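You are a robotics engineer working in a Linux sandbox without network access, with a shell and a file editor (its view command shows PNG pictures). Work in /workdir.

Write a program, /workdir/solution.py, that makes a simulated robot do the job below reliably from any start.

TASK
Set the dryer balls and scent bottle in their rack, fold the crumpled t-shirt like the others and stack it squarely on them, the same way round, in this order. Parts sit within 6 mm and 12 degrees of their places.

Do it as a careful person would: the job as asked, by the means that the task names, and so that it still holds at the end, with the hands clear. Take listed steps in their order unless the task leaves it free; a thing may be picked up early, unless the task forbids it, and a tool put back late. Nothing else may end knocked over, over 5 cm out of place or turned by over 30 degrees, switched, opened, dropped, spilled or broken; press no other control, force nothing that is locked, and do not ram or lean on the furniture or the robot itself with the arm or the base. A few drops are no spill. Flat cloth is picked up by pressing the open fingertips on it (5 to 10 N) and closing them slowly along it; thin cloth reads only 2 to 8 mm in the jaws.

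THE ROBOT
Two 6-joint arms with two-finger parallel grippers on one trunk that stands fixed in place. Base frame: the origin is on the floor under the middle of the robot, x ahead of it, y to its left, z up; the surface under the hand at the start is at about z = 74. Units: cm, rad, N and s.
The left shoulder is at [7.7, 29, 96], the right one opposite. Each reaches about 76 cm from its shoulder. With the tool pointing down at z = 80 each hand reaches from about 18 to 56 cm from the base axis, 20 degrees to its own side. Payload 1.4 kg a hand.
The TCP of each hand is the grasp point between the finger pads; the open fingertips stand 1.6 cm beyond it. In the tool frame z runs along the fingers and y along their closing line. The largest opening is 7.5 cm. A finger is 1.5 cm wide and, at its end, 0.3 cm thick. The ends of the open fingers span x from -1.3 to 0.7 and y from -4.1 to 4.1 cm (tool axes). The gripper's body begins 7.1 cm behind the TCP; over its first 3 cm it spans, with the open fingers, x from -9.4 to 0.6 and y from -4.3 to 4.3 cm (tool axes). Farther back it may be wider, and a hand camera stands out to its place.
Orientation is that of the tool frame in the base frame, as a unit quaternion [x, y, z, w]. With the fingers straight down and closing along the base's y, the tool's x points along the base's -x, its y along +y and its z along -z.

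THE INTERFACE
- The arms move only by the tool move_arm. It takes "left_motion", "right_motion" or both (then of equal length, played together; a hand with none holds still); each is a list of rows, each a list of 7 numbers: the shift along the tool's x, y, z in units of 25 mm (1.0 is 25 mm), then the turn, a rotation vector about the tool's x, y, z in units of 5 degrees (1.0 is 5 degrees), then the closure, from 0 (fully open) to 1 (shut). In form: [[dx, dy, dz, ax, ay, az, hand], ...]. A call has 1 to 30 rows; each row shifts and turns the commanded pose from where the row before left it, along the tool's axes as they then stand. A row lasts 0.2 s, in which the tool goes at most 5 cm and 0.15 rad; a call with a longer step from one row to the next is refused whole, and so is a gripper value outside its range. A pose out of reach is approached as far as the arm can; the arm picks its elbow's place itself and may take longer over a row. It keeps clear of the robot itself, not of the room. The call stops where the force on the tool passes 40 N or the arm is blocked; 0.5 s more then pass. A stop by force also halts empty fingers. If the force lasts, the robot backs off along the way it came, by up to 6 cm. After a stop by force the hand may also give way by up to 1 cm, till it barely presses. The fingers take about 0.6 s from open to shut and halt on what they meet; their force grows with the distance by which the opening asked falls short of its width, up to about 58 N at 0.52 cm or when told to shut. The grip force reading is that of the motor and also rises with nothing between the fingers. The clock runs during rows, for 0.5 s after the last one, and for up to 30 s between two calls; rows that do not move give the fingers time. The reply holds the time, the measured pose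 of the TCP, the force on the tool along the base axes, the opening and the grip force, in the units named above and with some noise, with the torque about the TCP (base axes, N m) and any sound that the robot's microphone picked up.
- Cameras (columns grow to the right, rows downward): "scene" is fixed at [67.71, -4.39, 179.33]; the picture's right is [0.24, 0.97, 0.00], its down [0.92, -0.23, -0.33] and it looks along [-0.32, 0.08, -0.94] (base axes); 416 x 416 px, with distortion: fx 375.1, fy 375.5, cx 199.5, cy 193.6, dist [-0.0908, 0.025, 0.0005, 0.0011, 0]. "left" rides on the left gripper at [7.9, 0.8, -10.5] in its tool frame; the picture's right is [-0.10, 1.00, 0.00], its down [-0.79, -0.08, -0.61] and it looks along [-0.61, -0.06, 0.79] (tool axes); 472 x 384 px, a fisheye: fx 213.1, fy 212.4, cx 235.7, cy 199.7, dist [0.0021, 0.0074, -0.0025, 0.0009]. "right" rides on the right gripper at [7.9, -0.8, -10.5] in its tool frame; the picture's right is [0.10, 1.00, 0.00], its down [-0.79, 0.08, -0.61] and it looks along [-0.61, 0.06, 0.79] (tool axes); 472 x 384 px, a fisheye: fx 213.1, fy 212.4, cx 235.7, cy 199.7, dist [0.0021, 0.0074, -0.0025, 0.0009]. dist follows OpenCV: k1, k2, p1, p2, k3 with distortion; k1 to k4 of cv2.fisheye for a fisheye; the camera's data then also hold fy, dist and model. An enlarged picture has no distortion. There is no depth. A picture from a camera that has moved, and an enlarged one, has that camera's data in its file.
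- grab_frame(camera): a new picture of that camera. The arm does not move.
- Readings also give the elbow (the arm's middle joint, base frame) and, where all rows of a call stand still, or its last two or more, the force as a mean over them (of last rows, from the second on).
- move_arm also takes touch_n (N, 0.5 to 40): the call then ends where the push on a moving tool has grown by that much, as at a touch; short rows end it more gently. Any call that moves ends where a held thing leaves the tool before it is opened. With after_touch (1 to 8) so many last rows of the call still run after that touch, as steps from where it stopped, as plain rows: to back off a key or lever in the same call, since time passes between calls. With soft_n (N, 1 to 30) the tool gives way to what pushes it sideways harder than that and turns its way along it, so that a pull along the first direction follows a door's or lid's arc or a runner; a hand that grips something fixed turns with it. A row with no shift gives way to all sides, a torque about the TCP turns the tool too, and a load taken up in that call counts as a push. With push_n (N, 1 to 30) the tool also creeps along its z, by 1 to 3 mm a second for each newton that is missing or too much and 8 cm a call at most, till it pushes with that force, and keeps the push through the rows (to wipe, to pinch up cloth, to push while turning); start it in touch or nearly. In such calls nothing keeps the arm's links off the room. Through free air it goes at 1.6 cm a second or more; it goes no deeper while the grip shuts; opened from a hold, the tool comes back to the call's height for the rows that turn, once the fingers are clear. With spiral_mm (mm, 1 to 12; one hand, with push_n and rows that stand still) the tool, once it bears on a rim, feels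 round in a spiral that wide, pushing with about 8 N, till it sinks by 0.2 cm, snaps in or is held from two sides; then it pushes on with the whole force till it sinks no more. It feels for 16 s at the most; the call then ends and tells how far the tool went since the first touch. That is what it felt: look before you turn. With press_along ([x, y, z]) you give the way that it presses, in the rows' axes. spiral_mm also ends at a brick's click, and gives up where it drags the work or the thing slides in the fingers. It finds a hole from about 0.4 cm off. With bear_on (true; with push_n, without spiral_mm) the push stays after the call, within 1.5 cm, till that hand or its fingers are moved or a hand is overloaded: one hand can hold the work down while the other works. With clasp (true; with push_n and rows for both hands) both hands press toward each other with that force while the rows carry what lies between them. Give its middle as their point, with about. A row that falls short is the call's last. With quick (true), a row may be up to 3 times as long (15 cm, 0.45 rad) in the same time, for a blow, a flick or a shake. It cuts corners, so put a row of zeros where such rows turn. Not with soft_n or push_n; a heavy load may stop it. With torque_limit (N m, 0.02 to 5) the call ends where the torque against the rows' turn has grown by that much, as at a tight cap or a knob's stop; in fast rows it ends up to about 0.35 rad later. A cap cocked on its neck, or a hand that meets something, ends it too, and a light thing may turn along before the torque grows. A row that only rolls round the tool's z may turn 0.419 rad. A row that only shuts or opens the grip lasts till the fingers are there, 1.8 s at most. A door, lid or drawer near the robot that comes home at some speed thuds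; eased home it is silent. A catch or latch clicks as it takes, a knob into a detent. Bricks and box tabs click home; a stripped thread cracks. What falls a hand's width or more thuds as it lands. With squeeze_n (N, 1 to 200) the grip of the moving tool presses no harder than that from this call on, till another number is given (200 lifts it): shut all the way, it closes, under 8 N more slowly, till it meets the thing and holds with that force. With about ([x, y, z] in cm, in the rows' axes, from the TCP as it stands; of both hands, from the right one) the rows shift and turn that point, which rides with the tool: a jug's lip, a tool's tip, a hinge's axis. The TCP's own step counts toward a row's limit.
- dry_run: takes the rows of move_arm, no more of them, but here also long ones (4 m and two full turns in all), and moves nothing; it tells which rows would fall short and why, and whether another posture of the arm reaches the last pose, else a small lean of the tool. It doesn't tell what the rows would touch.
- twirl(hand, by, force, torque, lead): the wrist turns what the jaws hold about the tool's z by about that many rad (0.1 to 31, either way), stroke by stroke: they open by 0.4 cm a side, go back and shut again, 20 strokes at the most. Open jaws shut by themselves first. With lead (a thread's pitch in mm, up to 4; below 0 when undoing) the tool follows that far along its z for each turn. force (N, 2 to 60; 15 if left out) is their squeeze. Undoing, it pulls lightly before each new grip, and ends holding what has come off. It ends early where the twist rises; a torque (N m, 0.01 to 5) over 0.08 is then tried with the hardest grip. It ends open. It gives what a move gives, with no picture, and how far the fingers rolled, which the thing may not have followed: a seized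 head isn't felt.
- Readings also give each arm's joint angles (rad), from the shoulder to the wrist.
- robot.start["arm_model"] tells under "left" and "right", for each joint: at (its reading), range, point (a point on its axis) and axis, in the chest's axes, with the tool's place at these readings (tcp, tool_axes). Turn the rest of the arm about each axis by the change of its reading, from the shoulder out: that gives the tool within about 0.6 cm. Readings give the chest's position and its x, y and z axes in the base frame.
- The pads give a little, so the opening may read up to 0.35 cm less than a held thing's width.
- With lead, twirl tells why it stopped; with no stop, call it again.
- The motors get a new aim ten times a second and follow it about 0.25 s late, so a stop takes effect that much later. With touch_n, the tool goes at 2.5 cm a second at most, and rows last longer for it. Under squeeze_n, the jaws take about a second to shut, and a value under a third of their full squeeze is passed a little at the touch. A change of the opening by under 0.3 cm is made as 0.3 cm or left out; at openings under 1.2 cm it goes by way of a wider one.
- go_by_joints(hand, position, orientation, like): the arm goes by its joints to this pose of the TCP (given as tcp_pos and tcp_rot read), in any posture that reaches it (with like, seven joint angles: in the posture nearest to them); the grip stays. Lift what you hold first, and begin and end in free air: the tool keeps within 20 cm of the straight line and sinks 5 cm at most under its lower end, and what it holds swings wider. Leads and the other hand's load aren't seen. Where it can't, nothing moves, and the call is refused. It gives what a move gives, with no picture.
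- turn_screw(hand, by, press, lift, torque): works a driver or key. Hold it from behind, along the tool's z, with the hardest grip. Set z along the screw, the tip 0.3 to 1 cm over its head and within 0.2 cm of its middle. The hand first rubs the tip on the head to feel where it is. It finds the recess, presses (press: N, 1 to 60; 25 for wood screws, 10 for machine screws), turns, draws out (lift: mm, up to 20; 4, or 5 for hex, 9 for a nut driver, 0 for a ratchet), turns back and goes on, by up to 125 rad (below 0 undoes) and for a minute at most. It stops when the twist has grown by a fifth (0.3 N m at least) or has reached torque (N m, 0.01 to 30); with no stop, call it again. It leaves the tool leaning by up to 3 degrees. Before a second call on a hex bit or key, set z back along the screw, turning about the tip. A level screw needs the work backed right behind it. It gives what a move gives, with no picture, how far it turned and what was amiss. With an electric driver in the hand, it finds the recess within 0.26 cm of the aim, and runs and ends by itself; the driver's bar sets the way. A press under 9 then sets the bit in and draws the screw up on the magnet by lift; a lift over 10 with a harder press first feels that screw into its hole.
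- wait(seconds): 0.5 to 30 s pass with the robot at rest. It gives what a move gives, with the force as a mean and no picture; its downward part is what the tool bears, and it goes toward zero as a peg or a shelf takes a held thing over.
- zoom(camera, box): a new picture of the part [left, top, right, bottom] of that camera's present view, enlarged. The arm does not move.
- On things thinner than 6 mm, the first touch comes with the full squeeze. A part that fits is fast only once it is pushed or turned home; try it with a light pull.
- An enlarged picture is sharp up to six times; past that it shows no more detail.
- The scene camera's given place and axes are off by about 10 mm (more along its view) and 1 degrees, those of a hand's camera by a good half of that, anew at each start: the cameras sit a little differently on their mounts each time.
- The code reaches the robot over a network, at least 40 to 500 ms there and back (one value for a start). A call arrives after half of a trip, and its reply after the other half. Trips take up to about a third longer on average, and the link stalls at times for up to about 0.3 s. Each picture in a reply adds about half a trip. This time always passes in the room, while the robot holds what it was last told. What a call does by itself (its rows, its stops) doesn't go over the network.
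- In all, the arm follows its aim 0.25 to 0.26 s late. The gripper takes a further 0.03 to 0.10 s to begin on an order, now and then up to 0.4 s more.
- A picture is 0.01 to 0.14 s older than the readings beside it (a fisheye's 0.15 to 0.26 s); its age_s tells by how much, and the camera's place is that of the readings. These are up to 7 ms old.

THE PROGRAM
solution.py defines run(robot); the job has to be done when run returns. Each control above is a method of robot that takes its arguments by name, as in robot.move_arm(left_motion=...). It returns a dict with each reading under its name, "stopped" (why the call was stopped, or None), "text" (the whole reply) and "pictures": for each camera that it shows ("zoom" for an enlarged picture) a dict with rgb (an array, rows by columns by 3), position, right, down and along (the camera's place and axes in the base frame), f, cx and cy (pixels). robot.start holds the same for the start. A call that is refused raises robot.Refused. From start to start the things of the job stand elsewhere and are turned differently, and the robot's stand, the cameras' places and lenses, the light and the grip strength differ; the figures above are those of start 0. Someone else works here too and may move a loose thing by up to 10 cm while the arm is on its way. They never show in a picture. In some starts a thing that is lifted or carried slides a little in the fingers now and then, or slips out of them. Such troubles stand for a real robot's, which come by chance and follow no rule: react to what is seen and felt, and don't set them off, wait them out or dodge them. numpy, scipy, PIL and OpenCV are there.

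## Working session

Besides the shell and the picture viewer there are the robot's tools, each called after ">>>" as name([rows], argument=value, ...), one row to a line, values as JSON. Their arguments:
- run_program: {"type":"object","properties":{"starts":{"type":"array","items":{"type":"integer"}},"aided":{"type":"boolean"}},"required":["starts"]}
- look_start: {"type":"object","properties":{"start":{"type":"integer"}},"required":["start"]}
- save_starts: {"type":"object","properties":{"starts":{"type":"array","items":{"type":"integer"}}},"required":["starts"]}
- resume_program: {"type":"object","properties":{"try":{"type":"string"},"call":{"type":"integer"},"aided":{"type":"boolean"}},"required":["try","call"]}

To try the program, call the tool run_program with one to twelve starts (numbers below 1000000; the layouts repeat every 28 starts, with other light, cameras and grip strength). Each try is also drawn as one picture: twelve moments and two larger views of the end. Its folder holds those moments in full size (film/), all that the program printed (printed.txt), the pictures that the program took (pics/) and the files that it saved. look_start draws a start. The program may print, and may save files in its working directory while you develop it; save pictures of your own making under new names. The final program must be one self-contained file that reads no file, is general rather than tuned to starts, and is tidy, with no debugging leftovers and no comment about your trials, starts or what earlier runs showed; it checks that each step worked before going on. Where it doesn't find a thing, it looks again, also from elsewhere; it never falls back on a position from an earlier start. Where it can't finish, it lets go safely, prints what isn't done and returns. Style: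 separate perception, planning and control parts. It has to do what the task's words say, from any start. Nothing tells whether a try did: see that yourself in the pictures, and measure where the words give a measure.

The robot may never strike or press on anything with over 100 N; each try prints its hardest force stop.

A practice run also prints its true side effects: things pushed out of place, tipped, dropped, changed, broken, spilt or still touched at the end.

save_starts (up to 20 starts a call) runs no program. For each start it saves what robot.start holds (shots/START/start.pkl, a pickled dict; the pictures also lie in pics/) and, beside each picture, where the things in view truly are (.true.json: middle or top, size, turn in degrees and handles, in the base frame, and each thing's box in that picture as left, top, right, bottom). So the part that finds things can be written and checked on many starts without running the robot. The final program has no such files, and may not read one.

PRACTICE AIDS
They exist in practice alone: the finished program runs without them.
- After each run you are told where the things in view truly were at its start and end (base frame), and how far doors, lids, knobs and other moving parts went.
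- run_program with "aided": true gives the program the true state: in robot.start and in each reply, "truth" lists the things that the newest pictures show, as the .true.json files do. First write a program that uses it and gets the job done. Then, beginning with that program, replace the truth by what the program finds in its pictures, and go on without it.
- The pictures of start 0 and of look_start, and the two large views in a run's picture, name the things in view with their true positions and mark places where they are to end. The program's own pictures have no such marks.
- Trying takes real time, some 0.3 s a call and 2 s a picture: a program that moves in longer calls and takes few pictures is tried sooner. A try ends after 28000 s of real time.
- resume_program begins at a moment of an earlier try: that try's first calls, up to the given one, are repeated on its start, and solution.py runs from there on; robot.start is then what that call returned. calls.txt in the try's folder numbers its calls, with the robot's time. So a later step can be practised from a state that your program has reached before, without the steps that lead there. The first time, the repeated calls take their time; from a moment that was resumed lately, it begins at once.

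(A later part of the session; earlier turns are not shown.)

```bash
cd /workdir; cat src/b_see.py
```

```text
# ----------------------------------------------------------------------------------------------
# Perception
# ----------------------------------------------------------------------------------------------

FINGER_APEX = np.array([0.6, 3.94, 1.6])
LEVEL_AXES = np.array([(0.0, 1.0, 0.0), (-0.835, 0.0, -0.55), (-0.55, 0.0, 0.835)])
LEVEL_F = 400.0
PICTURE_LAG = 0.45


def ramp(values, zero, one):
    return np.clip((values - zero) / (one - zero), 0.0, 1.0)


def peak_index(values):
    return np.unravel_index(values.argmax(), values.shape)


def tones(rgb):
    """Log brightness, warmth (red over blue) and greenness (green over red)."""
    logs = np.log(rgb.astype(np.float32) + 4)
    return np.stack([logs.mean(axis=-1), logs[..., 0] - logs[..., 2], logs[..., 1] - logs[..., 0]], axis=-1)


class View:
    """A picture with its camera. Tones are counted from those of the bare table."""

    def __init__(self, picture, wood=(0.0, 0.0, 0.0)):
        self.tone = tones(np.asarray(picture["rgb"])) - np.float32(wood)
        self.position = np.array(picture["position"], float)
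        self.axes = np.array([picture["right"], picture["down"], picture["along"]], float)
        self.focal = np.array([picture["f"], picture.get("fy", picture["f"])], float)
        self.centre = np.array([picture["cx"], picture["cy"]], float)
        self.dist, self.fisheye = picture.get("dist"), picture.get("model") == "fisheye"
        self.lit = (np.asarray(picture["rgb"]).max(axis=-1) > 6) | (not self.fisheye)
        self.tool, self.opening, self.screens = None, 0.0, []

    def pixels(self, points):
        x, y, z = np.moveaxis((np.asarray(points, float) - self.position) @ self.axes.T, -1, 0)
        k = self.dist
        if self.fisheye:
            r = np.maximum(np.hypot(x, y), 1e-9)
            t = np.arctan2(r, z)
            scale = t * np.polyval([k[3], k[2], k[1], k[0], 1.0], t * t) / r
            x, y = x * scale, y * scale
        else:
            x, y = x / np.maximum(z, 1e-3), y / np.maximum(z, 1e-3)
            if k is not None:
                r2 = x * x + y * y
                gain = np.polyval([k[4], k[1], k[0], 1.0], r2)
                x, y = (x * gain + 2 * k[2] * x * y + k[3] * (r2 + 2 * x * x),
                        y * gain + k[2] * (r2 + 2 * y * y) + 2 * k[3] * x * y)
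        return np.stack([x, y], axis=-1) * self.focal + self.centre

    def tone_at(self, points):
        """The tones at a 2-D array of points."""
        uv = self.pixels(points).astype(np.float32)
        return cv2.remap(self.tone, uv, None, cv2.INTER_LINEAR, borderMode=cv2.BORDER_REPLICATE)

    def sees(self, points):
        """Whether each point is in plain view."""
        uv = np.round(np.clip(self.pixels(points), -1, self.lit.shape[::-1])).astype(int)
        seen = np.pad(self.lit, (0, 1))[uv[..., 1], uv[..., 0]]
        rays = points - self.position
        reach = length(rays)
        if self.fisheye:
            seen &= rays @ self.axes[2] > 0.48 * reach
        if self.tool is not None:
            seen &= ~self._behind_own_hand(rays)
        for centre, radius in self.screens:
            along = rays @ (centre - self.position) / reach
            seen &= (length(centre - self.position) ** 2 - along ** 2 > radius ** 2) | (along < 0) | (along > reach)
        return seen

    def _behind_own_hand(self, rays):
        def levelled(tool_rays):
            x, y, z = np.moveaxis(tool_rays @ LEVEL_AXES.T, -1, 0)
            return LEVEL_F * x / np.maximum(z, 1e-3), LEVEL_F * y / np.maximum(z, 1e-3)

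        u, v = levelled(rays @ self.tool.rot)
        camera = (self.position - self.tool.pos) @ self.tool.rot
        hidden = np.zeros(u.shape, bool)
        for side in (-1, 1):
            apex = np.array([FINGER_APEX[0], side * (FINGER_APEX[1] - 3.75 + self.opening / 2), FINGER_APEX[2]])
            apex_u, apex_v = levelled(apex - camera)
            out, down = side * (u - apex_u), v - apex_v
            hidden |= (down > 170) | ((down > -8) & (out > -13) & (out < 12 + np.maximum(0.7 * down, 1.3 * down - 35)))
        return hidden

    def miss(self, points, centre):
        """By how much the lines of sight to the points miss a centre."""
        rays = points - self.position
        return length(np.cross(rays, centre - self.position)) / length(rays)

    def onto(self, ray, z):
        return self.position + ray * (z - self.position[2]) / ray[2]


class Plan:
    """The view from straight above of a level plane; the arrays are indexed by x, then y."""

    def __init__(self, view, centre, half, z, step):
        count = np.ceil(np.broadcast_to(half, 2) / step).astype(int)
        self.step, self.origin = step, np.asarray(centre, float)[:2] - count * step
        self.xy = self.place(np.moveaxis(np.indices(2 * count + 1), 0, -1))
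        self.seen = view.sees(at(self.xy, z))
        self.light, self.warm, self.green = np.moveaxis(view.tone_at(at(self.xy, z)), -1, 0)

    def place(self, index):
        return self.origin + np.asarray(index) * self.step

    def read(self, values, xy):
        """Values of an array of this plan at any places."""
        index = np.moveaxis((np.asarray(xy) - self.origin) / self.step, -1, 0)
        flat = ndimage.map_coordinates(np.float32(values), index.reshape(2, -1), order=1, mode="nearest")
        return flat.reshape(index.shape[1:])

    def ring_mean(self, values, inner, outer, known=None):
        """The mean of the known values in a ring round each cell, and the known share of that ring."""
        reach = int(outer / self.step) + 1
        radius = self.step * np.hypot(*np.mgrid[-reach:reach + 1, -reach:reach + 1])
        kernel = ramp(radius, outer + self.step / 2, outer - self.step / 2)
        if inner > 0:
            kernel *= ramp(radius, inner - self.step / 2, inner + self.step / 2)
        kernel = np.float32(kernel / kernel.sum())
        known = np.float32(self.seen if known is None else known)
        share = cv2.filter2D(known, -1, kernel, borderType=cv2.BORDER_CONSTANT)
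        total = cv2.filter2D(np.float32(values) * known, -1, kernel, borderType=cv2.BORDER_CONSTANT)
        return total / np.maximum(share, 1e-3), share

    def peaks(self, values, least, apart):
        """The places of the local maxima, the highest first."""
        found, values = [], values.copy()
        while values.max() > least:
            found.append(self.place(peak_index(values)))
            values[length(self.xy - found[-1]) < apart] = least
        return found

    def teal(self):
        return ramp(self.green, 0.24, 0.48)

    def yellow(self):
        return ramp(self.warm, 0.3, 0.6) * ramp(self.light, -0.8, -0.55) * ramp(self.green, -0.1, 0.0)

    def neutral(self):
        return ramp(self.warm, -0.08, -0.24) * ramp(self.green, 0.42, 0.28)

    def white(self):
        return self.neutral() * ramp(self.light, -0.45, -0.05)

    def wooden(self):
        return ramp(np.abs(self.warm), 0.3, 0.15) * ramp(np.abs(self.green), 0.2, 0.1) * ramp(self.light, -0.6, -0.35)


def wood_tone(view):
    """The tones of the bare table, which fills most of the stretch ahead of the robot."""
    plan = Plan(view, (50.0, np.clip(view.position[1], -20, 15)), (17.0, 28.0), TABLE_Z, 1.0)
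    tone = np.stack([plan.light, plan.warm, plan.green], axis=-1)[plan.seen & (plan.green < 0.15)]
    return np.median(tone[tone[:, 1] > np.percentile(tone[:, 1], 25)], axis=0)


def mount_error(view, tool):
    """How far a hand's camera sits from its given place (tool axes), told by the open fingertips."""
    across, down = np.meshgrid(np.arange(-200, 200) / LEVEL_F, np.arange(-100, 220) / LEVEL_F)
    rays = np.stack([across, down, np.ones_like(down)], axis=-1) @ LEVEL_AXES
    tone = cv2.GaussianBlur(view.tone_at(view.position + rays @ tool.rot.T), (0, 0), 1)
    band = tone[200:260].reshape(-1, 3)
    tone -= np.median(band[band[:, 0] < np.percentile(band[:, 0], 25)], axis=0)
    background = np.maximum(ramp(tone[..., 0], 0.35, 0.75), ramp(length(tone[..., 1:]), 0.09, 0.32))
    wedge = np.zeros((141, 141), np.uint8)
    cv2.fillPoly(wedge, [np.array([(-2, 0), (-5, 18), (-4, 60), (-1, 90), (60, 82), (33, 52), (3, 0)]) + 70], 1)
    inside = np.float32(wedge - cv2.erode(wedge, np.ones((9, 9), np.uint8)))
    outside = np.float32(cv2.dilate(wedge, np.ones((9, 9), np.uint8)) - wedge)
    inside[112:], outside[112:] = 0, 0
    kernel = outside / outside.sum() - inside / inside.sum()
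    one = cv2.filter2D(np.float32(background), -1, kernel[:, ::-1].copy())[30:170, :160]
    two = cv2.filter2D(np.float32(background), -1, kernel)[30:170, 240:]
    rows = np.arange(140)
    score = one.max(axis=1)[:, None] + two.max(axis=1) - 0.002 * (rows[:, None] - rows) ** 2
    i, j = peak_index(score)
    a, b = rays[30 + i, one[i].argmax()], rays[30 + j, 240 + two[j].argmax()]
    camera = FINGER_APEX * (1, 0, 1) - (a + b) * FINGER_APEX[1] / (b[1] - a[1])
    return camera - (view.position - tool.pos) @ tool.rot


Table = namedtuple("Table", "near far right left")


def find_table(view):
    """The table's edges; one that is out of view is put where the view ends."""
    plan = Plan(view, (52.0, -12.0), (45.0, 80.0), TABLE_Z, 0.25)
    top = np.maximum(plan.wooden(), np.maximum(plan.teal() * (plan.xy[..., 1] < 20), plan.yellow()))

    def span(profile, places):
        gain = np.concatenate([[0.0], np.cumsum(profile - 0.5)])
        end = np.argmax(gain - np.minimum.accumulate(gain))
        return places[np.argmin(gain[:end + 1])], places[end - 1]

    def share(axis, wanted):
        known = plan.seen & wanted
        return (top * known).sum(axis=axis) / np.maximum(known.sum(axis=axis), 1)

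    near, far = span(share(1, np.abs(plan.xy[..., 1] + 5) < 28), plan.xy[:, 0, 0])
    right, left = span(share(0, np.abs(plan.xy[..., 0] - (near + far) / 2) < 26), plan.xy[0, :, 1])
    return Table(*map(float, (near, far, right, left)))


def on_table(table, xy, margin=0.0):
    x, y = np.moveaxis(np.asarray(xy)[..., :2], -1, 0)
    return (x > table.near + margin) & (x < table.far - margin) & (y < table.left - max(margin, 0.0))


def outline_ball(view, guess):
    """Fits a ball's outline near a guess. Gives the ray to its middle, its distance and the share of good outline."""
    distance = length(guess - view.position)
    ray = (guess - view.position) / distance
    across = np.cross(ray, view.axes[1])
    across /= length(across)
    axes = np.array([across, np.cross(ray, across)])
    expected = math.tan(math.asin(min(0.9, BALL_RADIUS / distance)))
    spokes = np.array([unit(a) for a in range(0, 360, 8)])
    radii = expected * np.linspace(0.5, 1.5, 51)
    points = view.position + distance * (ray + radii[:, None, None] * (spokes @ axes))
    tone, seen = ndimage.gaussian_filter1d(view.tone_at(points), 1.3, axis=0, order=1), view.sees(points)
    edge = np.maximum(tone[..., 1], 0) + np.maximum(-0.5 * tone[..., 0], 0) + np.maximum(tone[..., 2], 0)
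    edge *= ndimage.minimum_filter1d(seen, 5, axis=0)
    usable = edge.max(axis=0) > 0.012
    if usable.sum() < 12:
        return ray, distance, 0.0
    rim = (radii[edge.argmax(axis=0), None] * spokes)[usable] / expected
    fit = least_squares(lambda c: np.append(length(rim - c[:2]) - c[2], 0.3 * (c[2] - 1)), (0.0, 0.0, 1.0),
                        loss="cauchy", f_scale=0.03)
    ray = ray + expected * fit.x[:2] @ axes
    good = (np.abs(fit.fun[:-1]) < 0.07).sum() / len(spokes) * (abs(fit.x[2] - 1) < 0.22)
    return ray / length(ray), BALL_RADIUS / math.sin(math.atan(expected * fit.x[2])), good


def find_balls(view, table, centre, half):
    """The places of the balls within a window."""
    plan = Plan(view, centre, np.add(half, 4.5), BALL_Z, 0.3)
    white = plan.white()
    core, share = plan.ring_mean(white, 0.0, 2.0)
    score = (core - 0.8 * plan.ring_mean(white, 3.4, 4.2)[0]) * (share > 0.6) * on_table(table, plan.xy, -2.0)
    balls = []
    for xy in plan.peaks(score * (np.abs(plan.xy - centre[:2]) < half).all(axis=-1), 0.3, 4.0):
        ray, _, good = outline_ball(view, at(xy, BALL_Z))
        place = view.onto(ray, BALL_Z)[:2]
        if good > 0.5 and all(length(place - other) > 3.5 for other in balls):
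            balls.append(place)
    return balls


def hole_map(plan, radius):
    """How much each cell looks like the middle of a hole of this radius, from 0 to 1."""
    known = plan.seen & ~ndimage.binary_dilation(np.maximum(plan.white() * (plan.light > -0.1), plan.teal()) > 0.3, iterations=2)
    inside, share = plan.ring_mean(plan.light, radius - 0.45, radius, known)
    outside, other = plan.ring_mean(plan.light, radius, radius + 0.45, known)
    return np.tanh(np.maximum(outside - inside, 0) / 0.2) * ramp(np.minimum(share, other), 0.2, 0.7)


def border(size, count):
    """Points spread evenly along the sides of a rectangle round the origin."""
    steps = np.linspace(-0.8, 0.8, count)
    return np.array([p for s in steps for p in ((s, 1), (s, -1), (1, s), (-1, s))]) * np.array(size) / 2


def find_rack(view, centre, half, headings, step=0.25):
    """The rack's frame, matched by its holes, its seated balls and its outline, and the match from 0 to 1."""
    plan = Plan(view, centre, np.add(half, 17.0), RACK_Z, step)
    raised = Plan(view, centre, np.add(half, 17.0), SEATED_BALL_Z, step)
    white = raised.white()
    filled = np.maximum(raised.ring_mean(white, 0.0, 2.5)[0] - raised.ring_mean(white, 2.9, 3.6)[0], 0)
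    seat, socket = (cv2.GaussianBlur(np.float32(values), (0, 0), 0.3 / step) / 9 for values in (
        np.maximum(hole_map(plan, SEAT_RADIUS), 0.6 * filled), hole_map(plan, SOCKET_RADIUS)))
    shade = np.float32(np.where(plan.seen & (plan.white() < 0.5), ramp(plan.light, -0.05, -0.22), 0.5))
    terms = [(seat, spot) for spot in SEATS] + [(socket, SOCKET)]
    for margin, values in ((-1.6, 0.012 * shade), (3.6, -0.012 * shade)):
        terms += [(values, spot) for spot in border(np.add(RACK_SIZE, margin), 5)]
    rim = int(17.0 / step)
    size, fits = np.array(seat.shape) - 2 * rim, []
    for heading in headings:
        shifts = rim + np.round(Frame((0, 0), heading).world([spot for _, spot in terms]) / step).astype(int)
        total = sum(values[i:i + size[0], j:j + size[1]] for (values, _), (i, j) in zip(terms, shifts))
        fits.append((float(total.max()), Frame(plan.place(np.add(peak_index(total), rim)), heading)))
    return max(fits, key=first)[::-1]


DARKER, WHITER, GREYER, UNLIKE = (7.0, 0.0, 0.0), (-1.5, 5.0, 0.0), (2.0, 3.0, 5.0), (0.0, 0.0, 0.0)


def edge(points, tangents, outward, cue):
    """Rows of point, tangent, outward direction and cue: how the inside differs in tone from the outside."""
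    return np.stack(np.broadcast_arrays(*map(np.float64, (points, tangents, outward, cue))), axis=1)


def circle_edge(centre, radius, angles, cue, axes=np.eye(3)):
    spokes, tangents = (np.array([unit(a + turn) for a in angles]) @ axes[:2] for turn in (0, 90))
    return edge(centre + radius * spokes, tangents, spokes, cue)


def ball_edge(view, centre):
    axes = np.linalg.svd([centre - view.position])[2][1:]
    radius = BALL_RADIUS / math.sqrt(1 - (BALL_RADIUS / length(centre - view.position)) ** 2)
    return circle_edge(centre, radius, range(0, 360, 15), WHITER, axes)


def rack_edges(view, rack, filled):
    """The edges of the rack, with balls in the filled seats."""
    edges = [circle_edge(at(rack.world(SOCKET), RACK_Z), SOCKET_RADIUS, range(0, 360, 20), DARKER)]
    for place, full in zip(rack.world(SEATS), filled):
        edges.append(ball_edge(view, at(place, SEATED_BALL_Z)) if full else
                     circle_edge(at(place, RACK_Z), SEAT_RADIUS, range(0, 360, 24), DARKER))
    rim = border(RACK_SIZE, 7)
    outward = np.trunc(rim / RACK_SIZE * 2.01) @ rack.axes
    edges.append(edge(at(rack.world(rim), RACK_Z), at(outward[:, ::-1] * (1, -1), 0), at(outward, 0), UNLIKE))
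    edges = np.concatenate(edges)
    for centre in at(rack.world(SEATS[filled]), SEATED_BALL_Z):
        edges = edges[view.miss(edges[:, 0], centre) > BALL_RADIUS - 0.05]
    return edges


def bottle_edges(view, foot, up=UP):
    """The outline of a bottle whose axis runs along up."""
    side = np.cross(up, foot - view.position)
    axes = np.array([np.cross(side, up), side]) / length(side)
    edges = [circle_edge(foot + BOTTLE_HEIGHT * up, CAP_RADIUS, range(-90, 91, 15), GREYER, axes),
             circle_edge(foot + CAP_FOOT * up, CAP_RADIUS, range(130, 231, 25), UNLIKE, axes),
             circle_edge(foot, BOTTLE_RADIUS, range(120, 241, 15), UNLIKE, axes)]
    for side in (axes[1], -axes[1]):
        edges.append(edge(foot + CAP_RADIUS * side + np.outer((5.0, 5.5, 6.0), up), up, side, GREYER))
        edges.append(edge(foot + BOTTLE_RADIUS * side + np.outer(np.linspace(0.3, 3.5, 7), up), up, side, UNLIKE))
    return np.concatenate(edges)


def fit_edges(view, edges, pivot, spread, widest=0.6):
    """Fits a model's edges to the picture, by a shift and a turn (rad) about the pivot of the given spread.

    Gives where the pivot truly is, the turn as a matrix, and the match from 0 to 1."""
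    points, tangents, outward, cues = np.moveaxis(edges, 1, 0)
    normals = np.cross(tangents, points - view.position)
    normals *= (np.sign((normals * outward).sum(axis=1)) / length(normals))[:, None]
    random = np.random.default_rng(0)
    best, scatter = np.zeros(6), np.diag(np.square(spread))
    for count, gap in zip((2500, 2000) + 6 * (700,), np.geomspace(widest, 0.14, 8)):
        seen = view.sees(pivot + best[:3] + (points - pivot) @ turn_about(best[3:]).T)
        if seen.sum() < 8:
            return pivot, np.eye(3), 0.0
        tries = random.multivariate_normal(best, scatter, count)
        turns = Rotation.from_rotvec(tries[:, 3:]).as_matrix().transpose(0, 2, 1)
        inner, outer = (view.tone_at(pivot + tries[:, None, :3] + (points + side * normals - pivot)[seen] @ turns)
                        for side in (-gap, gap))
        contrast = np.where(cues[seen].any(axis=1), ((outer - inner) * cues[seen]).sum(axis=2),
                            3.0 * length(outer - inner))
        before_cloth = 4.0 * np.minimum(outer[..., 2] - inner[..., 2], 2 * (outer[..., 2] - 0.3)) * (inner[..., 2] < 0.3)
        match = np.tanh(np.where(before_cloth > 0, np.maximum(before_cloth, contrast), contrast)).mean(axis=1)
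        order = np.argsort(0.006 * ((tries / spread) ** 2).sum(axis=1) - match)
        elite = tries[order[:30]]
        best, scatter = elite[:10].mean(axis=0), 1.6 * np.cov(elite.T)
    return pivot + best[:3], turn_about(best[3:]), float(match[order[0]])


def filled_seats(view, rack):
    """For each seat: whether a ball sits in it."""
    plan = Plan(view, rack.origin, 16.0, SEATED_BALL_Z, 0.3)
    seats = at(rack.world(SEATS), SEATED_BALL_Z)
    filled = plan.read(plan.ring_mean(plan.white(), 0.0, 1.6)[0], seats[:, :2]) > 0.6
    for index in np.flatnonzero(filled):
        ray, _, good = outline_ball(view, seats[index])
        filled[index] = good < 0.4 or length(view.onto(ray, SEATED_BALL_Z) - seats[index]) < 1.2
    return filled


def cap_map(plan):
    """How much each cell looks like the middle of the bottle's cap."""
    grey = plan.neutral() * ramp(plan.light, 0.25, -0.05)
    cap, share = plan.ring_mean(grey, 0.0, CAP_RADIUS)
    return np.maximum(cap - plan.ring_mean(grey, CAP_RADIUS + 0.1, CAP_RADIUS + 1.0)[0], 0.0) * (share > 0.7)


def cap_offset(view, rack, filled):
    """How far the cap of the bottle in the rack lies beside the socket's axis, seen from high above, or None."""
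    hole = fit_edges(view, rack_edges(view, rack, filled), at(rack.world(SOCKET), RACK_Z),
                     (0.8, 0.8, 0.3, 0.003, 0.003, 0.03), 0.3)[0]
    plan = Plan(view, hole, 4.0, hole[2] - SOCKET_DEPTH + (CAP_FOOT + BOTTLE_HEIGHT) / 2, 0.1)
    caps = plan.peaks(cap_map(plan) * (length(plan.xy - hole[:2]) < 3.0), 0.25, 3.0)
    return caps[0] - hole[:2] if caps else None


def glassy(plan):
    """How much each cell looks like a part of the bottle rather than like the wood round it."""
    around = cv2.medianBlur(np.uint8(np.clip(plan.light * 60 + 150, 0, 255)), int(4.5 / plan.step) * 2 + 1)
    return np.maximum.reduce([ramp((around - 150.0) / 60 - plan.light, 0.08, 0.3), plan.neutral(),
                              ramp(plan.green, -0.05, -0.14)]) * (1 - plan.teal())


def bottle_map(view, centre, half, floor, step):
    """A plan, and how much each of its cells looks like the place of an upright bottle standing at floor."""
    top = Plan(view, centre, half, floor + BOTTLE_HEIGHT, step)
    body = 0.0
    for height in (0.6, 4.0):
        plan = Plan(view, centre, half, floor + height, step)
        odd = glassy(plan)
        body += plan.ring_mean(odd, 0.0, BOTTLE_RADIUS)[0]
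        body -= plan.ring_mean(odd, BOTTLE_RADIUS + 0.1, BOTTLE_RADIUS + 1.0)[0]
    return top, np.sqrt(cap_map(top) * np.maximum(body / 2, 0))


def find_fallen_bottle(view, centre, half, floor=TABLE_Z):
    """The likely places of a lying bottle, the best first, each as its foot, its axis and the match from 0 to 1."""
    plan = Plan(view, centre, half, floor + BOTTLE_RADIUS, 0.25)
    odd, grey = glassy(plan) * plan.seen, plan.neutral() * ramp(plan.light, 0.25, -0.05)
    cells, maps = plan.step * np.moveaxis(np.mgrid[-16:17, -16:17], 0, -1), []
    for heading in range(0, 360, 10):
        ahead, across = np.moveaxis(Frame(-BOTTLE_HEIGHT / 2 * unit(heading), heading).local(cells), -1, 0)

        def mean(values, start, end, inner, outer):
            kernel = np.float32((start < ahead) & (ahead < end) & (inner <= np.abs(across)) & (np.abs(across) < outer))
            return cv2.filter2D(np.float32(values), -1, kernel / kernel.sum())

        body = mean(odd, 0.2, 4.2, 0.0, 1.0) - mean(odd, 0.2, 6.2, 1.5, 2.3)
        cap = mean(grey, 4.9, 6.2, 0.0, 0.7) - np.maximum(mean(grey, 4.9, 7.0, 1.2, 1.9), mean(plan.neutral(), 0.0, 0.7, 0.0, 1.0))
        maps.append(np.sqrt(np.maximum(body, 0) * np.maximum(cap, 0)))
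    found = []
    for middle in plan.peaks(np.max(maps, axis=0), 0.25, 3.0)[:5]:
        matches = [plan.read(values, middle) for values in maps]
        axis = at(unit(10 * np.argmax(matches)), 0.0)
        found.append((at(middle, floor + BOTTLE_RADIUS) - BOTTLE_HEIGHT / 2 * axis, axis, float(max(matches))))
    return found


def find_bottle(view, centre, half, allowed=lambda xy: True, floor=TABLE_Z):
    """The likely places of the upright bottle's foot, the best first, each with its match from 0 to 1."""
    plan, likeness = bottle_map(view, centre, half, floor, 0.15 if np.max(half) < 15 else 0.25)
    places = plan.peaks(likeness * allowed(plan.xy), 0.15, 3.0)[:6]
    return [(at(place, floor), float(plan.read(likeness, place))) for place in places]


def fit_bottle(view, foot, spread=0.6, up=UP, sway=0.04):
    """The place of the bottle's foot near a guess, the direction of its axis, and the match."""
    waist, turn, match = fit_edges(view, bottle_edges(view, foot, up), foot + 4.0 * up, 3 * (spread,) + (sway, sway, 0.01), 0.3)
    return waist - 4.0 * turn @ up, turn @ up, match


Sighting = namedtuple("Sighting", "score foot up")


def upright_bottles(view, centre, half, allowed=lambda xy: True, floor=TABLE_Z):
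    return [Sighting(last(fit_bottle(view, foot, 0.25)) + 0.4 * likeness, foot, UP)
            for foot, likeness in find_bottle(view, centre, half, allowed, floor)[:1]]


def fallen_bottles(view, centre, half, floor):
    return [Sighting(last(fit_bottle(view, foot, 0.5, axis, 0.15)) + 0.4 * likeness - 0.03, foot, axis)
            for foot, axis, likeness in find_fallen_bottle(view, centre, half, floor)[:2]]


def fit_ball(view, centre):
    """The place of a ball's middle near a guess, and the match."""
    place, _, match = fit_edges(view, ball_edge(view, centre), centre, (0.9, 0.9, 0.9, 0.001, 0.001, 0.001))
    return place, match


def fit_rack(view, rack, filled, spot):
    """Where the view shows a spot on the rack's top, the turn that levels the view, and the match."""
    return fit_edges(view, rack_edges(view, rack, filled), at(rack.world(spot), RACK_Z), (1.2, 1.2, 0.9, 0.06, 0.06, 0.06))
```

```bash
cd /workdir; cat src/a_head.py src/c_eyes.py; cat dev/pv.py; cat dev/t79.py
```

```text
"""Rack the dryer balls and the scent bottle, fold the t-shirt and stack it on the pile.

The file has five parts: geometry, perception, planning, control and the job itself.
Lengths are in cm and angles in degrees, in the robot's base frame, unless a name says otherwise.
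"""
import contextlib
import itertools
import math
import re
import time
from collections import namedtuple

import cv2
import numpy as np
from scipy import ndimage
from scipy.optimize import least_squares
from scipy.spatial.transform import Rotation

SIDE = {"left": 1.0, "right": -1.0}
OTHER = {"left": "right", "right": "left"}
TABLE_Z = 74.0
UP = np.array([0.0, 0.0, 1.0])

BALL_RADIUS = 2.6
BALL_Z = TABLE_Z + BALL_RADIUS
SEATED_BALL_Z = TABLE_Z + 3.5
BOTTLE_RADIUS, BOTTLE_HEIGHT = 1.2, 6.4
CAP_RADIUS, CAP_FOOT = 0.9, 4.7

RACK_SIZE = (13.2, 24.4)
RACK_Z = TABLE_Z + 1.8
SEATS = np.array([(u, v) for v in (-8.8, -2.1, 4.6) for u in (-3.4, 3.4)])
SEAT_RADIUS = 2.0
SOCKET = np.array([0.0, 10.2])
SOCKET_RADIUS, SOCKET_DEPTH = 1.35, 1.3

PILE_SIZE = (22.9, 18.9)
PILE_Z = TABLE_Z + 4.2


class Trouble(Exception):
    """A step did not work out."""


class Spoiled(Exception):
    """The shirt does not lie as it should, and has to be spread out anew."""


# ----------------------------------------------------------------------------------------------
# Geometry
# ----------------------------------------------------------------------------------------------

def unit(angle):
    return np.array([math.cos(math.radians(angle)), math.sin(math.radians(angle))])


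def angle_of(vector):
    return math.degrees(math.atan2(vector[1], vector[0]))


def wrap(angle, period=360.0):
    return (angle + period / 2) % period - period / 2


def length(vector):
    return np.linalg.norm(vector, axis=-1)


def first(items):
    return items[0]


def last(items):
    return items[-1]


def at(xy, z):
    """Points of the plane, raised to the height z."""
    xy = np.asarray(xy, float)[..., :2]
    return np.concatenate([xy, np.broadcast_to(z, xy.shape[:-1])[..., None]], axis=-1)


class Frame:
    """A place and a heading on the table."""

    def __init__(self, origin, heading):
        self.origin, self.heading = np.array(origin[:2], float), float(heading)
        self.axes = np.array([unit(heading), unit(heading + 90)])

    def world(self, local):
        return self.origin + np.asarray(local, float) @ self.axes

    def local(self, world):
        return (np.asarray(world, float)[..., :2] - self.origin) @ self.axes.T

    def distance(self, world, size):
        """Signed distance of points from the rectangle of this size round the origin."""
        beyond = np.abs(self.local(world)) - np.array(size) / 2
        return length(np.maximum(beyond, 0)) + np.minimum(beyond.max(axis=-1), 0)


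def turn_about(vector):
    """The rotation matrix of a rotation vector in rad."""
    return cv2.Rodrigues(np.asarray(vector, float))[0]


def attitude(yaw, lean=(0.0, 0.0)):
    """A hand pointing down, closing along yaw + 90, its fingers leaning toward the vector lean."""
    c, s = unit(yaw)
    upright = np.array([[-c, -s, 0.0], [-s, c, 0.0], [0.0, 0.0, -1.0]])
    return turn_about(np.radians([lean[1], -lean[0], 0.0])) @ upright


def yaw_and_lean(rot):
    """The inverse of attitude."""
    fingers = rot[:, 2]
    lean = unit(angle_of(fingers)) * math.degrees(math.acos(min(1.0, max(-1.0, -fingers[2]))))
    upright = turn_about(np.radians([-lean[1], lean[0], 0.0])) @ rot
    return angle_of(-upright[:, 0]), lean


Pose = namedtuple("Pose", "pos rot")

JOINT_LOW = (-2.583, -1.536, 0.5, -1.536, 0.035, -2.059)
JOINT_HIGH = (3.019, 2.059, 3.054, 1.536, 3.107, 2.059)
UPPER_ARM, FOREARM, WRIST_LINK, ELBOW_BEND = 26.4, 25.225, 7.4, 0.2402
WRIST = np.array([-4.4, 0.0, -16.63])
FINGERTIP, HAND_CAMERA = np.array([-0.3, 0.0, 1.6]), np.array([7.9, 0.0, -10.5])


def arm_base(hand):
    return np.array([6.0, 30.0 * SIDE[hand]])


def bearing(hand, point):
    return angle_of(np.asarray(point)[:2] - arm_base(hand))


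def stretch(hand, point):
    """How far a point lies from the arm's upright axis."""
    return length(np.asarray(point)[..., :2] - arm_base(hand))


def joints(hand, pose):
    """The joint angles (rad) that give this pose, or None if it is too far."""
    side = SIDE[hand]
    wx, wy, wz = (pose.pos + pose.rot @ WRIST - (6.0, 30.0 * side, 96.0)).tolist()
    swing = math.atan2(wy, wx)
    c, s = math.cos(swing), math.sin(swing)
    (xx, yx, zx), (xy, yy, zy), (_, _, zz) = pose.rot.tolist()
    pitch = math.atan2(zx * c + zy * s, zz) % (2 * math.pi)
    out = math.hypot(wx, wy) - 2.0 - WRIST_LINK * math.sin(pitch)
    up = wz - WRIST_LINK * math.cos(pitch)
    cosine = (out ** 2 + up ** 2 - UPPER_ARM ** 2 - FOREARM ** 2) / (2 * UPPER_ARM * FOREARM)
    if abs(cosine) >= 1:
        return None
    bend = math.acos(cosine)
    shoulder = math.atan2(out, up) - math.atan2(FOREARM * math.sin(bend), UPPER_ARM + FOREARM * cosine)
    elbow = bend + ELBOW_BEND
    sway = math.asin(max(-1.0, min(1.0, zy * c - zx * s)))
    roll = math.atan2(xy * c - xx * s, yy * c - yx * s)
    return -side * swing, shoulder, elbow, pitch - shoulder - elbow, math.pi / 2 + side * sway, -side * roll


def body_gap(pose):
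    """The free space between a hand and the robot's stand, trunk and shoulders."""
    centres, radii = hand_balls(pose)
    x, y, z = centres.T
    stand = np.maximum(x - 18.3, np.maximum(z - 86.3, np.abs(y) - 44.0)) + STAND_ALLOWANCES
    trunk = np.maximum(x - np.interp(z, (94.0, 99.0), (10.0, 14.5)), np.abs(y) - 20.0)
    shoulder = np.hypot(x - 7.7, np.abs(y) - 30.0) - 6.0 + np.maximum(z - 99.0, 0.0)
    return (np.minimum(np.minimum(stand, trunk), shoulder) - radii).min()


def finger_overlap(pose, opening):
    """How far the fingertips come closer to the robot's stand than it allows; above it, they may."""
    tips = pose.pos + np.array([(x, side * (opening / 2 + 0.4), 1.6) for x in (-1.3, 0.7) for side in (-1, 1)]) @ pose.rot.T
    return (16.9 - tips[:, 0]).max() - max(0.0, tips[:, 2].min() - 87.0) / 2 - max(0.0, abs(pose.pos[1]) - 48.0) / 2


def reachable(hand, pose, margin=0.06):
    """Whether the arm can take this pose, clear of its joints' ends and of the robot's body."""
    angles = joints(hand, pose)
    if angles is None or not all(lo + margin < q < hi - margin for lo, q, hi in zip(JOINT_LOW, angles, JOINT_HIGH)):
        return False
    return pose.pos[0] > 38.0 or body_gap(pose) > 25.0 * margin


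HAND_BALLS = np.array([  # x, y, z in the tool frame and radius of the balls that fill a hand
    (-1.5, 0.0, -3.5, 2.0), (-1.5, -3.0, -8.5, 2.2), (-1.5, 3.0, -8.5, 2.2), (-7.2, -2.2, -8.8, 2.2),
    (-7.2, 2.2, -8.8, 2.2), (-4.4, 0.0, -11.0, 4.6), (-4.4, 0.0, -16.6, 5.0), (8.2, 0.0, -10.8, 2.0),
    (3.5, 0.0, -13.5, 1.2)])
STAND_ALLOWANCES = np.array([1.4, 0.0, 0.0, 0.0, 0.0, 0.0, 0.0, 1.2, 0.0])  # the fingers and the camera may pass closer
HAND_CORNERS = np.array([  # the same for the parts of a hand that stand out most
    (2.2, -3.8, 0.6, 1.4), (2.2, 3.8, 0.6, 1.4), (-7.7, -2.1, -3.8, 0.7), (-7.7, 2.1, -3.8, 0.7), (0.9, -6.4, -6.0, 0.5), (0.9, 6.4, -6.0, 0.5),
    (-8.6, -5.4, -6.5, 1.2), (-8.6, 5.4, -6.5, 1.2), (-4.7, 0.0, -8.0, 2.0), (3.4, 0.0, -12.4, 0.7), (9.7, 0.0, -12.5, 0.5), (7.6, 0.0, -14.0, 0.3)])
ARM_RADII = np.array([3.65, 3.45, 5.0, 5.0, 4.5, 4.5, 4.5, 5.0])


def hand_balls(pose, balls=HAND_BALLS):
    return pose.pos + balls[:, :3] @ pose.rot.T, balls[:, 3]


def arm_balls(hand, pose, balls=HAND_BALLS):
    """Centres and radii of balls that cover the hand, the wrist and the forearm."""
    centres, radii = hand_balls(pose, balls)
    swing, shoulder, elbow, wrist = (joints(hand, pose) or (-SIDE[hand] * math.radians(bearing(hand, pose.pos)), 1.4, 0.3, 0.0))[:4]
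    out, pitch = at(unit(math.degrees(-SIDE[hand] * swing)), 0.0), shoulder + elbow + wrist
    joint = at(arm_base(hand), 96.0) + 2.0 * out + UPPER_ARM * (math.sin(shoulder) * out + math.cos(shoulder) * UP)
    middle, down = pose.pos + pose.rot @ WRIST, math.sin(pitch) * out + math.cos(pitch) * UP
    motor = middle - 6.5 * (math.cos(pitch) * out - math.sin(pitch) * UP)
    forearm = joint + np.outer((0.93, 0.7, 0.47, 0.23, 0.0), middle - WRIST_LINK * down - joint)
    return np.vstack([centres, motor, middle, middle - 6.3 * down, forearm]), np.append(radii, ARM_RADII)


def arm_gap(left, right):
    """The free space between the two arms at these poses."""
    (a, ra), (b, rb) = arm_balls("left", left, HAND_CORNERS), arm_balls("right", right, HAND_CORNERS)
    return (length(a[:, None] - b) - ra[:, None] - rb).min()


def drawn_together(left, right, by):
    """The two poses, each moved by so much along the line between the arms' nearest parts."""
    (a, ra), (b, rb) = arm_balls("left", left, HAND_CORNERS), arm_balls("right", right, HAND_CORNERS)
    i, j = np.unravel_index((length(a[:, None] - b) - ra[:, None] - rb).argmin(), (len(a), len(b)))
    way = by * (b[j] - a[i]) / length(b[j] - a[i])
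    return Pose(left.pos + way, left.rot), Pose(right.pos - way, right.rot)
class Eyes:
    """Takes the pictures and corrects them for the cameras' errors."""

    def __init__(self, robot, arms):
        self.robot, self.arms = robot, arms
        self.offset = np.zeros(3)
        self.scene_camera = View(robot.start["pictures"]["scene"])
        self.wood = {name: wood_tone(View(robot.start["pictures"][name])) for name in ("scene", *SIDE)}
        self.mount_errors = {hand: [mount_error(View(robot.start["pictures"][hand]), arms.pose(hand))] for hand in SIDE}

    def _arm_screens(self, hands):
        return [ball for hand in hands for ball in zip(*arm_balls(hand, self.arms.pose(hand)))]

    def _scene_view(self, picture):
        view = View(picture, self.wood["scene"])
        view.position += self.offset
        view.screens = self._arm_screens(SIDE)
        keep(view, self.wood['scene'])  #D
        return view

    def scene(self):
        return self._scene_view(self.robot.grab_frame(camera="scene")["pictures"]["scene"])

    def zoom(self, centre, half):
        """The scene camera's enlarged view of a round patch of the table."""
        rim = at(np.array([unit(a) for a in range(0, 360, 30)]) * half + centre[:2], TABLE_Z + 2) - self.offset
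        pixels, most = self.scene_camera.pixels(rim), min(self.scene_camera.lit.shape) - 1
        side = int(min(np.ptp(pixels, axis=0).max(), most))
        left, top = np.clip((pixels.min(axis=0) + pixels.max(axis=0) - side) / 2, 0, most - side).astype(int).tolist()
        return self._scene_view(self.robot.zoom(camera="scene", box=[left, top, left + side, top + side])["pictures"]["zoom"])

    def hand(self, hand):
        time.sleep(PICTURE_LAG)
        view = View(self.robot.grab_frame(camera=hand)["pictures"][hand], self.wood[hand])
        tool, opening = self.arms.pose(hand), self.arms.opening(hand)
        if opening > 7.4 and len(self.mount_errors[hand]) < 5:
            self.mount_errors[hand].append(mount_error(view, tool))
        view.position += tool.rot @ np.median(self.mount_errors[hand], axis=0)
        view.tool, view.opening, view.screens = tool, opening, self._arm_screens([OTHER[hand]])
        keep(view, self.wood[hand])  #D
        return view


# helpers for saved starts
from lib import *
import sys
ALL=list(range(32))+list(range(100,240))
def poses(s): return {h:Pose(np.array(s[h+'_tcp_pos']),Rotation.from_quat(s[h+'_tcp_rot']).as_matrix()) for h in SIDE}
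def scene(i):
    s=cam.load(i); p=s['pictures']['scene']; v=View(p,wood_tone(View(p))); v.rgb=np.asarray(p['rgb'])
    v.screens=[b for h,P in poses(s).items() for b in zip(*arm_balls(h,P))]
    return s,v
def window(t): return np.array([t.near+t.far,t.right+t.left])/2, np.array([t.far-t.near,t.left-t.right])/2+2
_L={}
def layout(i):
    # things of a layout, from all starts that share it
    k=i%28
    if k not in _L:
        _L[k]={}
        for j in ALL:
            if j%28==k:
                for t in cam.truth(j): _L[k].setdefault((t['name'],tuple(np.round(t['centre'],0))),t)
    return list(_L[k].values())
from pv import *
import multiprocessing as mp
def variants(rack):
    return [Frame(rack.world((0.0, along - 4.2 * flip)), rack.heading + 180.0 * flip) for flip in (0, 1) for along in (0.0, 6.7, -6.7)]
def one(r):
    V=views(r); ks=sorted(V); kh=[k for k in ks if V[k][1]['fisheye']][0]; kz=[k for k in ks if k<kh][-1]
    h,z=getview(r,kh),getview(r,kz); T=[t for t in h.truth if 'rack' in t['name']][0]; F=Frame(T['centre'],T['yaw'])
    G,_=find_rack(z,F.origin,4.5 if r!='063/36' else 3,F.heading+np.arange(-4,5,2.))
    mz=[fit_edges(z,rack_edges(z,g,filled_seats(z,g)),at(g.origin,RACK_Z),(0.8, 0.8, 2.0, 0.01, 0.01, 0.03),0.3)[2] for g in variants(G)]
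    C,m=find_rack(h,F.origin,3.0,F.heading+np.arange(-8,9,2.)); C=Frame(C.origin,G.heading)
    fits=[fit_rack(h,g,np.zeros(6,bool),(0.,0.)) for g in variants(C)]
    C2,_=find_rack(h,G.origin,6.0,F.heading+np.arange(-8,9,2.))
    return r,mz,[f[2] for f in fits],length(C2.origin-C.origin)
if __name__=='__main__':
    cv2.setNumThreads(1); runs=sorted(glob.glob('/workdir/runs/06[0-3]_start*'))[::-1]; seen={}
    for d in runs+sorted(glob.glob('/workdir/runs/05[5-9]_start*')): seen.setdefault(d.split('start')[1],d.split('/')[-1].replace('_start','/'))
    R=mp.Pool(2).map(one,list(seen.values()),2); Z=np.array([r[1] for r in R]); H=np.array([r[2] for r in R])
    for M in (Z,H):
        g=np.c_[M[:,0],M[:,0]-M[:,1:3].max(1),M[:,0]-M[:,3:].max(1)]; print(np.percentile(g,(0,5,20,50),axis=0))
        for n in np.argsort(g[:,1:].min(1))[:4]: print(R[n][0],Z[n],H[n])
    print([(r[0],round(r[3],1)) for r in R if r[3]>.5])
```

```bash
cd /workdir; sed -n 288,362p src/g_job.py; cat src/z_run.py; cat src/f_control.py
```

```text
        """The hand's view, where it shows a hole of the rack, and the turn that levels it. Follows a rack that has moved."""
        for last_look in (False, True):
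            view = self.eyes.hand(hand)
            free = view.screens
            view.screens = free + [(view.tool.pos, view.opening / 2 + 0.6)]
            hole, turn, match = fit_rack(view, self.place.rack, self.place.filled, spot)
            view.screens = free
            if match < .6: log('   rack match %.2f' % match)  #D
            if match > (0.4 if last_look else 0.5):
                return view, hole, turn
            if not last_look:
                pose, before = self.arms.aim[hand], self.place.rack.world(spot)
                self.place.look_at_rack()
                self.arms.travel({hand: shifted(raised(pose, 1.5), at(self.place.rack.world(spot) - before, 0.0))})
        raise Trouble("the rack is not seen from the hand")

    # The balls

    def choose_ball(self):
        """The hand and the ball that are easiest, the left hand being the one that reaches the rack."""
        options = []
        for hand, (index, ball) in itertools.product(SIDE, enumerate(self.place.balls)):
            grip = best_grip(hand, at(ball, BALL_Z), BALL_HOLD, FULL_OPENING, self.place.obstacles(ball), failed=self.failed)
            if grip:
                doubt = sum(length(ball - other) < 2.0 for other in self.place.false_balls) + (not on_table(self.place.table, ball))
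                options.append((grip.score - 0.55 * (hand == "right") - doubt, hand, index, grip))
        if not options:
            raise Trouble("no ball is in reach")
        return max(options, key=first)[1:]

    def take_ball(self, hand, index, grip, hold=BALL_HOLD, opening=FULL_OPENING):
        place, arms = self.place, self.arms
        expected, leeway = place.balls.pop(index), 3.3 + 1.2 * min(len(self.failed), 2)
        self.failed.append(grip.pose)
        arms.park([OTHER[hand]])
        arms.travel({hand: raised(grip.pose, HOVER)})
        view = self.eyes.hand(hand)
        near = [ball for ball in find_balls(view, place.table, expected, 7.0) if length(ball - expected) < leeway]
        centre, match = fit_ball(view, at(min(near, key=lambda ball: length(ball - expected), default=expected), BALL_Z))
        log('ball', hand, expected, 'tilt', grip.tilt, 'score %.1f' % grip.score, 'seen', centre - at(expected, BALL_Z), '%.2f' % match, len(near), tr('dryer', centre))  #D
        seated = (length(place.rack.world(SEATS[place.filled]) - centre[:2]) < 2.2).any()
        if match < (0.28 if near else 0.6) or length(centre[:2] - expected) > leeway or seated:
            place.false_balls += [expected] * int(not near or seated)
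            raise Trouble("the ball is not where it was")
        self.residuals.append(centre[:2] - expected)
        target = centre - arms.pose(hand).rot @ hold
        arms.plan_opening([hand], opening)
        arms.shift({hand: target + 4.0 * UP - arms.pose(hand).pos})
        arms.settle({hand: target + 4.0 * UP}, 0.4, 2, (1, 1, 0))
        centre, match = fit_ball(self.eyes.hand(hand), centre)
        if match < .7 or length(centre - arms.pose(hand).rot @ BALL_HOLD - target) > .8: log('   again', centre - arms.pose(hand).rot @ BALL_HOLD - target, '%.2f' % match)  #D
        if match < 0.25:
            raise Trouble("the ball has gone")
        target = centre - arms.pose(hand).rot @ hold
        arms.settle({hand: target}, 0.45, 1, (1, 1, 0))
        arms.shift({hand: target - arms.pose(hand).pos}, 2.0)
        arms.settle({hand: target}, 0.6, 2, (0, 0, 1))
        arms.shut([hand], BALL_FORCE)
        self.check_hold(hand, 2 * BALL_RADIUS - 0.25)
        self.failed.pop()

    def draw_out(self, hand, index, grip):
        """Slides a ball away from the shirt. Were it lifted there, cloth caught with it would come along."""
        place, self.drawn = self.place, self.drawn + 1
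        way = way_out(hand, grip.pose, place.table, place.obstacles(place.balls[index]))
        self.take_ball(hand, index, grip, SHALLOW_BALL_HOLD, 6.8)
        log('   draw out', way, self.arms.opening(hand))  #D
        self.arms.shift({hand: way}, 1.5)
        self.arms.shift({hand: -0.6 * UP}, 1.0)
        self.let_go(hand)

    def seat_ball(self, seat):
        """Gives whether a ball went into the seat; if not, one was moved to make it easier."""
        place, arms = self.place, self.arms
        hand, index, grip = self.choose_ball()
def run(robot):
    robot = spy(robot)  #D
    place, undone = Workplace(robot), {}
    racking = Racking(place)
    for name, stage in (("finding the rack", place.find_table_and_rack), ("racking", racking.run),
                        ("folding", Folding(place, racking).run), ("racking", racking.mend)):
        try:
            undone[name] = stage() or []
        except Exception as trouble:  # whatever has gone wrong, the hands let go safely
            import traceback; log('EXC', traceback.format_exc()[-400:])  #D
            undone[name] = [f"{name} ({trouble})"]
            place.arms.let_go_gently()
            if place.rack is None:
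                break
    place.arms.park()
    undone = sum(undone.values(), [])
    print("Not done: " + "; ".join(undone) if undone else "Done.")
# ----------------------------------------------------------------------------------------------
# Control
# ----------------------------------------------------------------------------------------------

FULL_OPENING = 7.5


class Arms:
    """Moves the hands. The rows of move_arm are relative, so it keeps track of the commanded poses."""

    def __init__(self, robot):
        self.robot, self.reading = robot, robot.start
        self.aim = {hand: self.pose(hand) for hand in SIDE}
        self.closure = {hand: 0.0 for hand in SIDE}
        self.unsure = set(SIDE)

    def pose(self, hand):
        return Pose(np.array(self.reading[hand + "_tcp_pos"]), Rotation.from_quat(self.reading[hand + "_tcp_rot"]).as_matrix())

    def opening(self, hand):
        return self.reading[hand + "_opening"]

    def load(self, hand):
        """The upward push on the hand, in N."""
        return self.reading[hand + "_ft_force"][2]

    def lag(self, hand):
        """How far the hand stays above its commanded height."""
        return self.pose(hand).pos[2] - self.aim[hand].pos[2]

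    def _motions(self, rows):
        return {hand + "_motion": [[*map(float, row), self.closure[hand]] for row in rows[hand]] for hand in rows}

    def keep_apart(self, paths, margin):
        """Whether the robot lets the two hands follow these paths together, even if each strays by margin toward the other."""
        steps = [dict(self.aim)]
        for leg in passage(self.aim, {hand: path[0] for hand, path in paths.items()}):
            steps += [{**steps[-1], **dict(zip(leg, row))} for row in list(zip(*leg.values()))[2:-1]]
        steps += [dict(zip(SIDE, drawn_together(left, right, margin))) for left, right in zip(paths["left"], paths["right"])]
        reply = self.robot.dry_run(**self._motions({hand: rows_between([step[hand] for step in steps])[:30] for hand in SIDE}))
        if "other arm" in reply["text"]: log('   dry', '%.1f' % min(map(arm_gap, *paths.values())), reply["text"][:100])  #D
        return "other arm" not in reply["text"]

    def _send(self, rows, **options):
        try:
            self.reading = self.robot.move_arm(**self._motions(rows), **options)
        except self.robot.Refused as refusal:
            raise Trouble(f"a move was refused ({refusal})") from refusal
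        if self.reading["stopped"]:
            log('   !! STOP', self.reading["stopped"], {h: self.pose(h).pos for h in rows})  #D
            self.aim.update({hand: self.pose(hand) for hand in rows})
            self.unsure.update(rows)

    def _short_row(self):
        """The number of the row that fell short of its pose in the last call, or None."""
        notes = [value for name, value in self.reading.items() if "out of reach" in name]
        if notes: log('   !! SHORT', {k: v for k, v in self.reading.items() if "out of reach" in k}, {h: self.pose(h).pos for h in SIDE})  #D
        return min((int(number) for note in notes for number in re.findall(r"\d+", note)[:1]), default=None)

    def _off_stand(self, hand, pose):
        return shifted(pose, (np.clip(finger_overlap(pose, FULL_OPENING * (1 - self.closure[hand])), 0.0, 1.5), 0.0, 0.0))

    def move(self, paths, step=4.5):
        """Leads the hands along their paths, in step with each other. A stiff joint may block an arm; it then starts anew."""
        tracks, hitches = weave(self.aim, paths, step), 0
        while min(map(len, tracks.values())) > 1:
            parts = {hand: [self.aim[hand]] + [self._off_stand(hand, pose) for pose in track[1:31]] for hand, track in tracks.items()}
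            self._send({hand: rows_between(part) for hand, part in parts.items()})
            stop = self.reading["stopped"]
            if stop and ("blocked" not in stop or hitches == 2):
                raise Trouble("the arm was " + stop.split(";")[0])
            if stop:
                if all(length(self.aim[hand].pos - paths[hand][-1].pos) < 1.5 for hand in paths):
                    return
                row, hitches = int(re.findall(r"\d+", stop)[0]), hitches + 1
                tracks = weave(self.aim, {hand: track[row:] for hand, track in tracks.items()}, step)
                continue
            short = self._short_row()
            self.aim.update({hand: part[min(short or 30, len(part) - 1)] for hand, part in parts.items()})
            if short:
                self.unsure.update(parts)
                raise Trouble("the arm fell short of a pose")
            tracks = {hand: track[30:] for hand, track in tracks.items()}

    def shift(self, shifts, step=3.0):
        self.move({hand: [shifted(self.aim[hand], shift)] for hand, shift in shifts.items()}, step)

    def travel(self, goals, height=SAFE_Z):
        for paths in passage(self.aim, goals, height):
            self.move(paths)

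    def settle(self, places, tolerance=0.3, tries=3, axes=(1, 1, 1)):
        """Moves the command on till the soft arms have truly brought their TCPs to the places."""
        for _ in range(tries):
            errors = {hand: (place - self.pose(hand).pos) * axes for hand, place in places.items()}
            errors = {hand: error for hand, error in errors.items() if length(error) > tolerance}
            if errors:
                self.shift({hand: error * min(1.0, 4.0 / length(error)) for hand, error in errors.items()})

    def press(self, hands, height, most):
        """Lowers the hands, which have just come down to about this height over the table, till they bear on it, by most N or so.

        A far arm is softer, so it takes longer steps, and its hand would slide outward."""
        stretches = {hand: stretch(hand, self.aim[hand].pos) for hand in hands}
        self.shift({hand: at(np.interp(far, (45.0, 66.0), (0.0, -0.8)) * unit(bearing(hand, self.aim[hand].pos)),
                             np.interp(far, (36.0, 48.0), (0.35, -0.3)) - height) for hand, far in stretches.items()}, 0.6)
        full = {hand: np.interp(far, (30.0, 40.0, 54.0), (0.5, 0.7, 1.1)) for hand, far in stretches.items()}
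        steps = dict(full)
        story = {hand: ['%.1f/%.0f' % (self.lag(hand), self.load(hand))] for hand in hands}  #D
        for _ in range(7):
            before = {hand: self.pose(hand).pos[2] for hand in steps}
            self.shift({hand: -step * UP for hand, step in steps.items()}, 1.2)
            sinks = {hand: before[hand] - self.pose(hand).pos[2] > 0.45 * step for hand, step in steps.items()}
            for hand in steps: story[hand].append('%.1f/%.0f%s' % (self.lag(hand), self.load(hand), 's' * int(sinks[hand])))  #D
            lacks = {hand: max(1.55 * full[hand] - self.lag(hand), 0.5 * sinks[hand]) for hand in steps
                     if self.load(hand) < most + 3.0 * sinks[hand]}
            steps = {hand: np.clip(lack, 0.3, full[hand]) for hand, lack in lacks.items() if lack > 0.15}
            if not steps:
                break
        log('   press', {h: 'r%.0f ' % stretches[h] + ' '.join(story[h]) for h in hands})  #D

    def plan_opening(self, hands, opening):
        """Has the fingers go to this opening with the next move."""
        self.closure.update({hand: round(1 - opening / FULL_OPENING, 3) for hand in hands})

    def set_opening(self, hands, opening, **options):
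        self.plan_opening(hands, opening)
        self._send({hand: np.zeros((1, 6)) for hand in hands}, **options)

    def shut(self, hands, force):
        """A stop by force halts the fingers and eases the push, so they are then shut once more."""
        self.set_opening(hands, 0.0, squeeze_n=force)
        if self.reading["stopped"]:
            self.set_opening(hands, 0.0, squeeze_n=force)

    def let_go_gently(self):
        """Lowers whatever a hand holds till it touches something, and opens."""
        for hand in SIDE:
            if self.closure[hand] == 1:
                for _ in range(4):
                    track = [raised(self.aim[hand], -1.2 * row) for row in range(11)]
                    self.aim[hand] = track[-1]
                    self._send({hand: rows_between(track)}, touch_n=15.0)
                    if self.reading["stopped"] or self._short_row():
                        break
                self.set_opening([hand], self.opening(hand) + 2.0)

    def park(self, hands=tuple(SIDE)):
        """Takes the hands out of the way and out of the scene camera's view: together, or else one after the other."""
        for group in (hands, *([hand] for hand in hands)):
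            away = {hand: park_pose(hand) for hand in group if length(self.aim[hand].pos - park_pose(hand).pos) > 0.5}
            try:
                if away:
                    self.travel(away)
            except Trouble as trouble:
                print(f"Clearing the table: {trouble}.")
        low = {hand: (SAFE_Z + 5.0 - self.aim[hand].pos[2]) * UP for hand in self.unsure & set(hands) if self.aim[hand].pos[2] < SAFE_Z + 4.0}
        if low:
            with contextlib.suppress(Trouble):
                self.shift(low)
        for hand in self.unsure & set(hands):
            pose = park_pose(hand)
            try:
                self.reading = self.robot.go_by_joints(hand=hand, position=pose.pos.tolist(),
                                                       orientation=Rotation.from_matrix(pose.rot).as_quat().tolist(),
                                                       like=list(self.reading[hand + "_joint angles"]))
            except self.robot.Refused as refusal:
                print(f"Clearing the table: {refusal}.")
            else:
                self.aim[hand] = pose
                self.unsure.discard(hand)
```

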